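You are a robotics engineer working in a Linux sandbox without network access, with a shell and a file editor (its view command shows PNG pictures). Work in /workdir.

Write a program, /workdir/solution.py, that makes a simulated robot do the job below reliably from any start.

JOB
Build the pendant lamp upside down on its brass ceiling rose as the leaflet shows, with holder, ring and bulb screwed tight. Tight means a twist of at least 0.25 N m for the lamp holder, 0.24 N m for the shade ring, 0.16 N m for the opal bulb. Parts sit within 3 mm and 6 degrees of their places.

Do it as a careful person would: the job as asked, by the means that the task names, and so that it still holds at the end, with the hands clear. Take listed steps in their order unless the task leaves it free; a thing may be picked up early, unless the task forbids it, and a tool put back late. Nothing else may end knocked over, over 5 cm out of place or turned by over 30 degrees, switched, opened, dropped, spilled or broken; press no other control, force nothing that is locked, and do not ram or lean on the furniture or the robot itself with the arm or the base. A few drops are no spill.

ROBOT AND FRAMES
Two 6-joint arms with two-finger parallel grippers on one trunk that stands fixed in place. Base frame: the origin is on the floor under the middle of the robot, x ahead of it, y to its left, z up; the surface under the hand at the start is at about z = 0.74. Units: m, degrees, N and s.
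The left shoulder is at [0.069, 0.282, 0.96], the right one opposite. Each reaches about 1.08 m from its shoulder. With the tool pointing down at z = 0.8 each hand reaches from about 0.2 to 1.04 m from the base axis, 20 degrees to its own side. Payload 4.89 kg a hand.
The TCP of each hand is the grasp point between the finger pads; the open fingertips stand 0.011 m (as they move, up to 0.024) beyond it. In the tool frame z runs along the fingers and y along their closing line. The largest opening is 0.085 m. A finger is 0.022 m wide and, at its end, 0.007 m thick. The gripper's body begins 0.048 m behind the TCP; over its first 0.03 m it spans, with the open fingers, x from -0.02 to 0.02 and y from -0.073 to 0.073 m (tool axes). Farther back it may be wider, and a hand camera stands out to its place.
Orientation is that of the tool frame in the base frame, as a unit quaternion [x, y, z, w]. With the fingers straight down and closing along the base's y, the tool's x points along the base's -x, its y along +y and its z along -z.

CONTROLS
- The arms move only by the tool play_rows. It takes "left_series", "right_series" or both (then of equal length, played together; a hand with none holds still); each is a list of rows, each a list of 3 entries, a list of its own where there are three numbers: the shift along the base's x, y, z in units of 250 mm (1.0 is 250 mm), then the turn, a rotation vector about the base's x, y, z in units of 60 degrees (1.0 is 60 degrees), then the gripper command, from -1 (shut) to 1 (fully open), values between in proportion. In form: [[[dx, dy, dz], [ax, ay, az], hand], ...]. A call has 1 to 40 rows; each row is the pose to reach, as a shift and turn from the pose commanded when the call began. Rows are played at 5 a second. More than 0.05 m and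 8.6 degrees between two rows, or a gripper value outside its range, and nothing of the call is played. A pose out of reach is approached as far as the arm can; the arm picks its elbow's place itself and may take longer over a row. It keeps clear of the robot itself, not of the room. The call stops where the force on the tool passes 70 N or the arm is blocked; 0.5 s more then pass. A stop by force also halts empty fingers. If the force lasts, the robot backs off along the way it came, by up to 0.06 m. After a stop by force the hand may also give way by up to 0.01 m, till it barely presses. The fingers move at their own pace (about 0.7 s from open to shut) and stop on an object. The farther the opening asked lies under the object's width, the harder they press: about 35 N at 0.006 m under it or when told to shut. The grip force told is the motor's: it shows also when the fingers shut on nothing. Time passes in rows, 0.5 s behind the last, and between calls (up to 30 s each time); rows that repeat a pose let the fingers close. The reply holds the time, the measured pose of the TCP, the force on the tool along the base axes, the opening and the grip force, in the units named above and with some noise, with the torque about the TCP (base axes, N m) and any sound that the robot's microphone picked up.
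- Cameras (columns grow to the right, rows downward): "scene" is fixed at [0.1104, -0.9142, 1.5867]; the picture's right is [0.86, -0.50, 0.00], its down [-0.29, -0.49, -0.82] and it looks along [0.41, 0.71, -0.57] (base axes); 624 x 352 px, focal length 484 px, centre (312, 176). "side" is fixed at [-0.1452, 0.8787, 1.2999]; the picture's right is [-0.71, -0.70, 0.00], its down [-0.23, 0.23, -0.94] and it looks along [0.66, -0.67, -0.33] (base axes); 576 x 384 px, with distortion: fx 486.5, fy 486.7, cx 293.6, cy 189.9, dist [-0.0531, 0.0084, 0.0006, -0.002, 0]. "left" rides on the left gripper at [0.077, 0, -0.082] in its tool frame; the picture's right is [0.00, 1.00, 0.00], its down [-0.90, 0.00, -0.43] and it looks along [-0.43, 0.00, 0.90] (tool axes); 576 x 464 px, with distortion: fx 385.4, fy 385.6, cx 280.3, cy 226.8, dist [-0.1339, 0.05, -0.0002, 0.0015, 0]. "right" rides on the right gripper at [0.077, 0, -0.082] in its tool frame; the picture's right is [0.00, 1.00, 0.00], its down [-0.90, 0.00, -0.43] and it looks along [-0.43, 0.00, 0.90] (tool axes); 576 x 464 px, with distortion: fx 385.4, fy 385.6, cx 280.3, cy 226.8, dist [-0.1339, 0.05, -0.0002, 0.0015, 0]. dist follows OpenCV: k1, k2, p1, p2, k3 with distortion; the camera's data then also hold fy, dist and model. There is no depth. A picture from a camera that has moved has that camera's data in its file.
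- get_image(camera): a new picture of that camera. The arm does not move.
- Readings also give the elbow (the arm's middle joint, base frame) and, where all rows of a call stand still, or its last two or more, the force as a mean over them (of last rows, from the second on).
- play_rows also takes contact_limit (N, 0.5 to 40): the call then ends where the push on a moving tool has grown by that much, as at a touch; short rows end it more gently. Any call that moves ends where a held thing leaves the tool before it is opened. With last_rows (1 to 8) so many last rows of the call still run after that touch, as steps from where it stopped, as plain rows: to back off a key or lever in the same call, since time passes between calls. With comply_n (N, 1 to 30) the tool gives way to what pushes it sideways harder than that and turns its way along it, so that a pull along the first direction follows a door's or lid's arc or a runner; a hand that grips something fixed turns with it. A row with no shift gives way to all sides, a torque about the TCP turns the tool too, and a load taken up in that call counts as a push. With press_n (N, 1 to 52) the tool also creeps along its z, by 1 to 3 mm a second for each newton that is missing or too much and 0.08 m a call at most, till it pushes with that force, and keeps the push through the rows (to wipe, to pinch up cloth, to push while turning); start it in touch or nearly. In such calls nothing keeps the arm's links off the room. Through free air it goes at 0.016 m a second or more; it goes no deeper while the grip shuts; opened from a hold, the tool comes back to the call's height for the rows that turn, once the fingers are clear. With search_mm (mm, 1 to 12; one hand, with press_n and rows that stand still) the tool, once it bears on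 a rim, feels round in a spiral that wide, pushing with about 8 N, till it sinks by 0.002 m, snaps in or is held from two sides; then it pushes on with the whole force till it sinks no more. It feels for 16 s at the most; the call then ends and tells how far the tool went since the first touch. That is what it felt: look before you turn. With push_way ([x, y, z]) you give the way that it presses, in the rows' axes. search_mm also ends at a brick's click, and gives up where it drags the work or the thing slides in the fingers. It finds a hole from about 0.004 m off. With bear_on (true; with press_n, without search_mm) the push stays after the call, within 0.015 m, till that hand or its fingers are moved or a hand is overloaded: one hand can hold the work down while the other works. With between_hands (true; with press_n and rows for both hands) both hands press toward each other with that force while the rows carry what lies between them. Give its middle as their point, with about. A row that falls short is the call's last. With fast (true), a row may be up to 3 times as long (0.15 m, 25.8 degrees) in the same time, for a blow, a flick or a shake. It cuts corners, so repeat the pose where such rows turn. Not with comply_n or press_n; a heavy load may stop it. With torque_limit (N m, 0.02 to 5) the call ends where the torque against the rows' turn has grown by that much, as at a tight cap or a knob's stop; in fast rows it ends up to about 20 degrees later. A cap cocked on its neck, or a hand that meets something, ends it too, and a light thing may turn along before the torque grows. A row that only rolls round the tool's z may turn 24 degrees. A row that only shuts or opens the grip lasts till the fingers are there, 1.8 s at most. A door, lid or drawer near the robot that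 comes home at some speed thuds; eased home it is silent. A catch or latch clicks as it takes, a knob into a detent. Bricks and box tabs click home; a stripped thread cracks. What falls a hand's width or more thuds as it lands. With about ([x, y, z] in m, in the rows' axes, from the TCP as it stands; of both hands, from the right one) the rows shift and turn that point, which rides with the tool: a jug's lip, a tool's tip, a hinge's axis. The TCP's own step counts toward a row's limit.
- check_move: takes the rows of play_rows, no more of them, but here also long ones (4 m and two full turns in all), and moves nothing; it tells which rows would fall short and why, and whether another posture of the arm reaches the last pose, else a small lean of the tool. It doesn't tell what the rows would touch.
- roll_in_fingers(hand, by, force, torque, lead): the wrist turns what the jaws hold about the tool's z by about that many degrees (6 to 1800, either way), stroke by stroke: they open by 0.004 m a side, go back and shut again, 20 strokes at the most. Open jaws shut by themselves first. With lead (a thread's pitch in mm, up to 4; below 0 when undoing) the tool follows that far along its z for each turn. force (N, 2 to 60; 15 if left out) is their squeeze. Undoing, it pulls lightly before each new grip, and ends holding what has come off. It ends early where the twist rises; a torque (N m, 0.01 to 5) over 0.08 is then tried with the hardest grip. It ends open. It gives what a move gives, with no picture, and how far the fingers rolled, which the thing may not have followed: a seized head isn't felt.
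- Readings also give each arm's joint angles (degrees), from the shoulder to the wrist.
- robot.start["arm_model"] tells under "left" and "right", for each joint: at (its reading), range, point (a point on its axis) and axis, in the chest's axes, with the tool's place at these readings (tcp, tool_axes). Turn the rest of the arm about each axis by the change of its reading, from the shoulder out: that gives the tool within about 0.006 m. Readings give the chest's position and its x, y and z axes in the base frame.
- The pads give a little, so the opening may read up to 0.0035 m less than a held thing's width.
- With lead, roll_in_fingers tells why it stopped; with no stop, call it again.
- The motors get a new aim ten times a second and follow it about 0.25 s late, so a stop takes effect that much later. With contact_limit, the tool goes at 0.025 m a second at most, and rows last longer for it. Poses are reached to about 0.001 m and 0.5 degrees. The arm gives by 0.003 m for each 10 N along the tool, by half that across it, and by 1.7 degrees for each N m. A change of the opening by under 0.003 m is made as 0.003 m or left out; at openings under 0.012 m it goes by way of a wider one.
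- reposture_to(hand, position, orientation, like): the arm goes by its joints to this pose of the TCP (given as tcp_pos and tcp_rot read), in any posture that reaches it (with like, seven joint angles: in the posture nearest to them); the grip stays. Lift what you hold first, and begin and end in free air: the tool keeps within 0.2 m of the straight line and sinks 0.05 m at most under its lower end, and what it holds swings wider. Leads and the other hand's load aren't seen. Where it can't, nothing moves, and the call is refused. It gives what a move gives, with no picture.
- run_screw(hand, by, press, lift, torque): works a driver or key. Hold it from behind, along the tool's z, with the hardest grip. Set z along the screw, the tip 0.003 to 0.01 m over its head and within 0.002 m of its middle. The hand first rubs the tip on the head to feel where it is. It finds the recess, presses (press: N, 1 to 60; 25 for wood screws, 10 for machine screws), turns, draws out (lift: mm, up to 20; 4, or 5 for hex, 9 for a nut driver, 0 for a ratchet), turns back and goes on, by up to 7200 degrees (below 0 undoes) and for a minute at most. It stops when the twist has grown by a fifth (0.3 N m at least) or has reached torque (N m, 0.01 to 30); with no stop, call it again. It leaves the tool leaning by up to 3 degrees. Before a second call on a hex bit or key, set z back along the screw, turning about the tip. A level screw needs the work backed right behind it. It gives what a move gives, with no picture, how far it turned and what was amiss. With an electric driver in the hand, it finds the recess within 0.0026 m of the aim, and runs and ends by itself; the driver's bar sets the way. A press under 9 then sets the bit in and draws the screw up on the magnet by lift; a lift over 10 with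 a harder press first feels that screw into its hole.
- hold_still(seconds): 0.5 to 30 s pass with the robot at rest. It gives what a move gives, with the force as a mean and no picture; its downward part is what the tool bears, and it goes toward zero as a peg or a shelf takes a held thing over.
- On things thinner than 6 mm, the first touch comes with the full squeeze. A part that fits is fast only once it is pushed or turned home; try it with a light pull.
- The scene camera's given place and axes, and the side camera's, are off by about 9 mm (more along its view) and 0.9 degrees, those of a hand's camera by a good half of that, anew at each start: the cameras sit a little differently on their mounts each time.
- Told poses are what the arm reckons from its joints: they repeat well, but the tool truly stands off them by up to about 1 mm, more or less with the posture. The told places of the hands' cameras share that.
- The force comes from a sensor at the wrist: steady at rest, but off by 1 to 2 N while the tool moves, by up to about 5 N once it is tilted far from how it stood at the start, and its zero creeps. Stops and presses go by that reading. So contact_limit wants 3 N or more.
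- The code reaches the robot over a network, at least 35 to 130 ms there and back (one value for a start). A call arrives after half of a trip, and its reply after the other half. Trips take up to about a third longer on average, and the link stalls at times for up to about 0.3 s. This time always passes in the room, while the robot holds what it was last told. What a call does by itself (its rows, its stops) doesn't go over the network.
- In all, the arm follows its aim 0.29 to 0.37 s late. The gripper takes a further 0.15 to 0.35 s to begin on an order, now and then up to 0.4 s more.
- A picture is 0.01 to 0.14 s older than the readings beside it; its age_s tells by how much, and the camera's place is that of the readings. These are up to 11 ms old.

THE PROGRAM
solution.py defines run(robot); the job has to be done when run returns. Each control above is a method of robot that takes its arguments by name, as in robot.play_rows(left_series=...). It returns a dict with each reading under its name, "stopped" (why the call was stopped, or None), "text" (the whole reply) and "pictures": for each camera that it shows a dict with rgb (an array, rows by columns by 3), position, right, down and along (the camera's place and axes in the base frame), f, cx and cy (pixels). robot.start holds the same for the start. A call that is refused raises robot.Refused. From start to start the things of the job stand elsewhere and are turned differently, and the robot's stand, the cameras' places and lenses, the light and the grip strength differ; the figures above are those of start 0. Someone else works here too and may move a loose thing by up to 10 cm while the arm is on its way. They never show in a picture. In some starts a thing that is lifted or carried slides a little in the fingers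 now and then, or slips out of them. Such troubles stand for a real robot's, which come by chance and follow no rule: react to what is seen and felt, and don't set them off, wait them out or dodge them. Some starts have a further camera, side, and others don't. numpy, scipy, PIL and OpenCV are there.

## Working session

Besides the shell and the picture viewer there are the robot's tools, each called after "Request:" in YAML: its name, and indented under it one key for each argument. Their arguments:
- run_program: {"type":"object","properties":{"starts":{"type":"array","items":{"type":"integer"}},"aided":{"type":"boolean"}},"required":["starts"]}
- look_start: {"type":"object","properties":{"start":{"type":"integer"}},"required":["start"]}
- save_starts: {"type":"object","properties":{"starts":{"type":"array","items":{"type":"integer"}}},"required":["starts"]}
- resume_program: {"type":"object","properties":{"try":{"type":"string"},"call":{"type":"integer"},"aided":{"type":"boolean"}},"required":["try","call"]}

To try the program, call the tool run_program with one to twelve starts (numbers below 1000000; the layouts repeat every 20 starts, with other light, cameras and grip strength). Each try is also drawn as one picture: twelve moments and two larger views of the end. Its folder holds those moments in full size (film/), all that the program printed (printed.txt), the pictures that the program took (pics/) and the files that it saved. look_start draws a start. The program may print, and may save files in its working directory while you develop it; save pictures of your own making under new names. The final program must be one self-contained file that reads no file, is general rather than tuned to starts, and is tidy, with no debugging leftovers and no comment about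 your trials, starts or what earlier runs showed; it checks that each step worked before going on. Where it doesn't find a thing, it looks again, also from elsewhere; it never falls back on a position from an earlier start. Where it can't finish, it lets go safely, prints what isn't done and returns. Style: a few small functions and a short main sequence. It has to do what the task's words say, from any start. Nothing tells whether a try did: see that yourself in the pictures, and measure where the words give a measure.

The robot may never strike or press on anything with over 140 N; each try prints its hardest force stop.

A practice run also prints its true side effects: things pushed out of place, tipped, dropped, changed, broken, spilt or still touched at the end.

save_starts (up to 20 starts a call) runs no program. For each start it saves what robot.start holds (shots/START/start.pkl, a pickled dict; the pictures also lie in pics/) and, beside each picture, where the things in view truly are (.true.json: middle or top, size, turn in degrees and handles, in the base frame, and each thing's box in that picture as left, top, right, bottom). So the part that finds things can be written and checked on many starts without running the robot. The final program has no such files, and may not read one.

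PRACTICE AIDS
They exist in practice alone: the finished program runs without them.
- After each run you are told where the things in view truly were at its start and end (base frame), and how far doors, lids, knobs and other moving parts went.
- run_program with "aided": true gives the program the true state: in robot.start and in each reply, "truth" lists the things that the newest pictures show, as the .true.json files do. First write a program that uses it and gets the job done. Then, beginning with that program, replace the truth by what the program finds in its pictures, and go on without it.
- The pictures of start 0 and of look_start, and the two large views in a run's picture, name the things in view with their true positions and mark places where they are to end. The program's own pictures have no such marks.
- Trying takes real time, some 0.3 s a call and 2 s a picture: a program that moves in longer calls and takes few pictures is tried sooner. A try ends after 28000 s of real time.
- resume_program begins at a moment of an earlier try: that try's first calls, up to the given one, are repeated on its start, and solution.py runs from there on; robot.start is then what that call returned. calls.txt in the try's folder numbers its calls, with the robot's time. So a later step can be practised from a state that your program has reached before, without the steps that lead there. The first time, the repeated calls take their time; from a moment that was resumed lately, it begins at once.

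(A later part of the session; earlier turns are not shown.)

```bash
cd /workdir && wc -l src/* && sed -n '/^def overlap/,$p' src/b_view.py && ls runs | tail -3 && cat runs/009_start0/solution.py | sed -n '/^def run/,/^# ----/p' | head -40; cut -c1-170 runs/009_start0/printed.txt | head -30; sed -n '/^def run/,/^# ----/p' runs/010_start0/solution.py | head -40
```

```text
  146 src/a_shapes.py
  241 src/b_view.py
   65 src/c_arm.py
  452 total
def overlap(a, b):
    return np.count_nonzero(a & b) / max(np.count_nonzero(a | b), 1)


def cover(view, body, centre):
    """Shifts a part, level, till the middle of its shadow lies on a pixel."""
    body = body.moved(view.ground(centre, body.middle[2]) - body.middle)
    for _ in range(2):
        sums = cv2.moments(view.shadow(body).view(np.uint8))
        if sums["m00"]:
            body = body.moved(view.nudge(body.middle, centre - np.array([sums["m10"], sums["m01"]]) / sums["m00"]))
    return body


def refine(view, body, reach, others=()):
    """A resting part, moved onto its edges in the picture."""
    body = slide(view, body, X * reach, Y * reach, others)
    return fit([view], body, freedoms([X * 0.01, Y * 0.01], [UP * 10]), others)


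def sightings(view, kind, rests):
    """The patches of a part's colour that have its shape too, as parts scored by how well they match."""
    _, labels, stats, centres = cv2.connectedComponentsWithStats(view.colours[PARTS[kind].colour].view(np.uint8))
    poses = [Body(kind, UP * (TABLE + z), (turn(UP, yaw) * turn(Y, tilt)).apply(UP))
             for tilt, z in PARTS[kind].rests[:rests] for yaw in range(0, 360, 20 if tilt % 180 else 360)]
    for label in np.flatnonzero(stats[1:, 4] > 60) + 1:
        place = view.ground(centres[label], poses[0].middle[2])
        across = np.ptp(view.project(poses[0].moved(place - poses[0].middle).rings()), axis=(0, 1)).max()
        if not 0.55 < stats[label, 2:4].max() / across < 1.6:
            continue
        patch = labels == label
        body = max((cover(view, pose, centres[label]) for pose in poses), key=lambda b: overlap(view.shadow(b), patch))
        if overlap(view.shadow(body), patch) > 0.35:
            body = refine(view, body, 4 * MM)
            body.score = body.support * overlap(view.shadow(body), patch) * view.shows(body)
            yield body


def landmarks(views, kinds, rests=1):
    """The sightings in these pictures in groups, one for each thing, the surest first."""
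    groups = []
    for body in sorted((b for view in views for kind in kinds for b in sightings(view, kind, rests)), key=lambda b: -b.score):
        near = [group for group in groups if apart(group[0].middle, body.middle) < max(group[0].radius, 0.025)]
        if body.score > 0.3 and not near:
            groups.append([body])
        elif body.score > 0.3 and near[0][0].kind == body.kind:
            near[0].append(body)
    return sorted(groups, key=lambda group: -sum(body.score ** 2 for body in group))


def solve_mount(views, groups):
    """The camera's mount with which each thing shows at one place from all sides, the things, and the usual miss."""
    seen = [(i, b.view, b.along(0.015), b.view.project(b.along(0.015))) for i, group in enumerate(groups) for b in group]

    def misses(guess):
        for view in views:
            view.set_mount(guess[:6])
        places = guess[6:].reshape(-1, 2)
        pixels = [view.project(at_height(places[i], point[2])) - pixel for i, view, point, pixel in seen]
        return np.concatenate([guess[:6] * 30] + pixels)

    first = np.concatenate([np.zeros(6)] + [group[0].foot[:2] for group in groups])
    best = least_squares(misses, first, loss="soft_l1", f_scale=0.3, x_scale=MM).x
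    things = [group[0].moved(at_height(place - group[0].foot[:2], 0)) for group, place in zip(groups, best[6:].reshape(-1, 2))]
    return best[:6], things, np.percentile(abs(misses(best)), 80)


def calibrate(views):
    """The mount from the things in these pictures, or None where they don't agree on one."""
    groups = [group for group in landmarks(views, set(PARTS) - {"bulb"}) if group[0].score > 0.45]
    for reach in (4 * MM, 2 * MM, 0):
        if not groups:
            return None
        mount, things, miss = solve_mount(views, groups)
        if reach:
            groups = [[refine(view, thing, reach) for view in views if view.shows(thing) > 0.6] for thing in things]
            groups = list(filter(None, ([body for body in group if body.support > 0.6] for group in groups)))
    calibrate.info=miss,[sum(b.view is v for g in groups for b in g) for v in views]
    return mount if miss < 0.7 and len({body.view for group in groups for body in group}) >= len(views) - 1 else None


014_start38
014_start39
015_start0
def run(robot):
    L,R,B=setup(robot); a=L
    free(a,.06); a.go(at_height(a.aim,.95)); a.go(a.aim,DOWN)
    rose=Body('rose',[.7075,-.061,TABLE]); holder=Body('holder',rose.along(.089)); rot=turn(UP,-20)*DOWN
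    b=B['gasket']; a.opening=.07; a.go(at_height(b.foot,.95),rot); a.go(at_height(b.foot,.81))
    p=b.foot+UP*(-.002+tip_reach(.054)); a.settle(p,rot); h=b.moved(-a.pos,a.rot.inv(),a.pos)
    for g in (.052,.0505,.049,.046,.04):
        a.grip(.06); a.grip(g); a.stay(2); show(a,'grip'); a.go(a.aim+UP*.015,speed=.05); show(a,'lift'); a.look(); a.go(a.aim-UP*.015,speed=.05)
    a.grip(.07); a.go(at_height(b.foot,.81)); a.grip(.022)
    b=Body('gasket',[.793,.187,.755]); a.go(at_height(b.foot,.82)); v=a.look(); b=fit([v],slide(v,b,X*.005,Y*.005),FLAT)
    p=b.foot+UP*(.0005+tip_reach(.008))+rot.apply(Y)*.023; a.go(p+UP*.01); a.settle(p,rot); a.grip(0); a.stay(2); show(a,'wall'); a.go(a.aim+UP*.015,speed=.05)
    h=b.moved(-p,a.rot.inv(),p); h=inhand(a,h)[0]
    onto(a,h,rose,[holder],.145,.114,DOWN); free(a,.016); a.look(); a.go(a.aim+UP*.03); a.look(); tr(robot,'gasket')

# ---------------------------------------------------------------- development aids
def run(robot):
    try:
        _run(robot)
    finally:
        pickle.dump(LOG, open('log.pkl', 'wb'))
        print(' '*2100)
grip       t303 l [761.3 100.6 773.2] [ -0.5  -0.1 -19.7] F [ 0.   0.  -0.3] T [-0.02  0.01 -0.02] gap 52.7 0.8 w -5.3  
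lift       t304 l [761.4 100.6 788.4] [ -0.5  -0.1 -19.7] F [ 0.3 -0.1 -0.9] T [ 0.01  0.03 -0.01] gap 52.5 0.0 w -5.3  
grip       t311 l [761.7 100.4 779.5] [ -0.2  -0.2 -19.6] F [-0.4 -0.1  2.5] T [0.05 0.   0.  ] gap 50.4 0.2 w -5.2  
lift       t312 l [761.2 100.8 788. ] [ -0.2  -0.2 -19.6] F [-0.1 -0.1  0. ] T [0.02 0.   0.  ] gap 50.4 0.0 w -5.2  
grip       t317 l [761.2 100.8 779.8] [ -0.2  -0.2 -19.6] F [-0.3 -0.2  2.1] T [ 0.02 -0.01 -0.01] gap 49.6 0.6 w -5.2  
lift       t318 l [761.1 100.7 788.3] [ -0.2  -0.2 -19.6] F [ 0.3 -0.2 -0.1] T [ 0.02  0.04 -0.02] gap 49.1 0.0 w -5.2  
grip       t325 l [761.9 100.7 780.5] [ -0.1  -0.3 -19.5] F [-0.3  0.5  2.5] T [ 0.    0.06 -0.01] gap 44.3 1.4 w -5.1  
lift       t327 l [760.8 100.6 788. ] [ -0.7  -0.2 -19.5] F [ 0.2 -0.1 -0.5] T [ 0.01  0.04 -0.01] gap 47.3 0.1 w -5.2  
grip       t333 l [761.3 100.6 781.3] [ -0.2  -0.2 -19.5] F [-0.1 -0.4  3.1] T [0.11 0.03 0.  ] gap 39.9 0.1 w -5.0  
lift       t334 l [761.2 100.4 788.2] [ -0.2  -0.2 -19.9] F [ 0.2 -0.7 -0.1] T [ 0.12  0.01 -0.03] gap 39.9 0.2 w -5.5  
wall       t349 l [803.7 207.3 778.8] [  0.1  -0.2 -19.7] F [-1.4 -1.4 18.8] T [-0.15  0.2  -0.02] gap 10.1 34.6 w -13.7  
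held was <gasket [  0.1 -23.2  24.3] ax [-0.001  0.008 -1.   ] s0.00> is <gasket [ -0.6 -23.3  23.9] ax [-0.011  0.01  -1.   ] s0.86>
held was <gasket [ -0.6 -23.3  23.9] ax [-0.011  0.01  -1.   ] s0.86> is <gasket [ -0.4 -23.3  23.8] ax [-0.022  0.015 -1.   ] s0.88>
<rose [707.8 -61.1 740. ] ax [0. 0. 1.] s0.89> <holder [708.1 -61.5 829. ] ax [0. 0. 1.] s0.87>
over       t362 l [707.6 -37.8 908.7] [ 0.1  0.1 -0.3] F [-0.6  0.   8.1] T [-0.1  -0.11  0.  ] gap 10.1 35.1 w 25.2  
down       t363 l [707.5 -37.8 908.8] [ 0.5  0.3 -0.3] F [-0.5  0.2  1. ] T [-0.02 -0.03  0.  ] gap 10.1 34.9 w 25.2 stop 2 (left): the force on the tool changed by as mu
foot z 0.1449697860203787
held was <gasket [ -0.4 -23.3  23.8] ax [-0.022  0.015 -1.   ] s0.88> is <gasket [ -0.4 -23.3  23.8] ax [-0.025  0.014 -1.   ] s0.86>
[('gasket', [0.708, -0.06, 0.856], -92.0, 0), ('gasket', [0.769, 0.106, 0.757], -110.0, 0)]
                                                                                                                                                                          
def run(robot):
    L,R,B=setup(robot)
    rose=Body('rose',[.7075,-.061,TABLE]); holder=Body('holder',rose.along(.089)); g1=Body('gasket',rose.along(.114)); shade=Body('shade',rose.along(.118))
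    park(L); a=R; b=B['shade']
    a.opening=.085; a.go(at_height(b.foot,.9)); v=a.look(); b=fit([v],slide(v,b,X*.005,Y*.005),FLAT); print(b)
    a.opening=.03; p=b.foot-Y*.0775+UP*(.030+.024); a.go(p+UP*.04); a.settle(p,DOWN); a.grip(0); a.stay(2); show(a,'grip'); h=b.moved(-a.pos,a.rot.inv(),a.pos)
    a.go(a.aim+UP*.03,speed=.05); h=inhand(a,h)[0]
    onto(a,h,rose,[holder,g1],.145,.118,DOWN); free(a,.02); a.go(at_height(a.aim,.97)); park(a)
    a=L; rot=turn(UP,-20)*DOWN; a.opening=.07
    b=Body('gasket',[.769,.106,.755]); a.go(at_height(b.foot,.97),rot); a.go(at_height(b.foot,.82)); v=a.look(); b=fit([v],slide(v,b,X*.005,Y*.005),FLAT); a.opening=.02
    p=b.foot+UP*(.0012+tip_reach(.008))+rot.apply(Y)*.023; a.go(p+UP*.01); a.settle(p,rot); a.grip(0); a.stay(2); show(a,'wall'); a.go(a.aim+UP*.015,speed=.05)
    h=b.moved(-p,a.rot.inv(),p); h=inhand(a,h)[0]; a.go(at_height(a.aim,.96)); a.go(at_height(rose.foot,.96)+Y*.023,DOWN)
    onto(a,h,rose,[holder,shade],.145,.122,DOWN); free(a,.016); a.go(a.aim+UP*.02); a.opening=.043; a.go(rose.along(.19)); a.look()
    a.go(rose.along(.14),contact_limit=4,speed=.02); show(a,'pat'); print(a.pos[2]-tip_reach(.043)-TABLE); a.go(rose.along(.23))
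    h=pick(a,B['ring'],.004,.052); a.go(at_height(a.aim,.96)); a.go(at_height(rose.foot,.96))
    onto(a,h,rose,[holder,shade],.145,.126,DOWN); tr(robot,'rose','gasket','shade','ring')
    c=a.pos.copy()
    for s in range(12):
        ok=spin(a,-160-a.wrist,12,press_n=5,torque_limit=.1); show(a,'turn'); z=a.pos[2]
        tr(robot,'rose','ring')
        a.go(at_height(c,z)); a.grip(.06); spin(a,150-a.wrist); a.settle(at_height(c,z),level(a)); a.grip(.04)
        if not ok: break
    show(a,'again')
    for i in range(16):
        spin(a,-4,2,press_n=16); show(a,'tight')
        if a.torque[2]>.4: break
    tr(robot,'rose','ring','holder','shade'); a.go(a.pos); a.grip(.06); a.go(rose.along(.23)); a.look(); park(a)

# ---------------------------------------------------------------- development aids
def run(robot):
    try:
        _run(robot)
    finally:
        pickle.dump(LOG, open('log.pkl', 'wb'))
        print(' '*2100)
```

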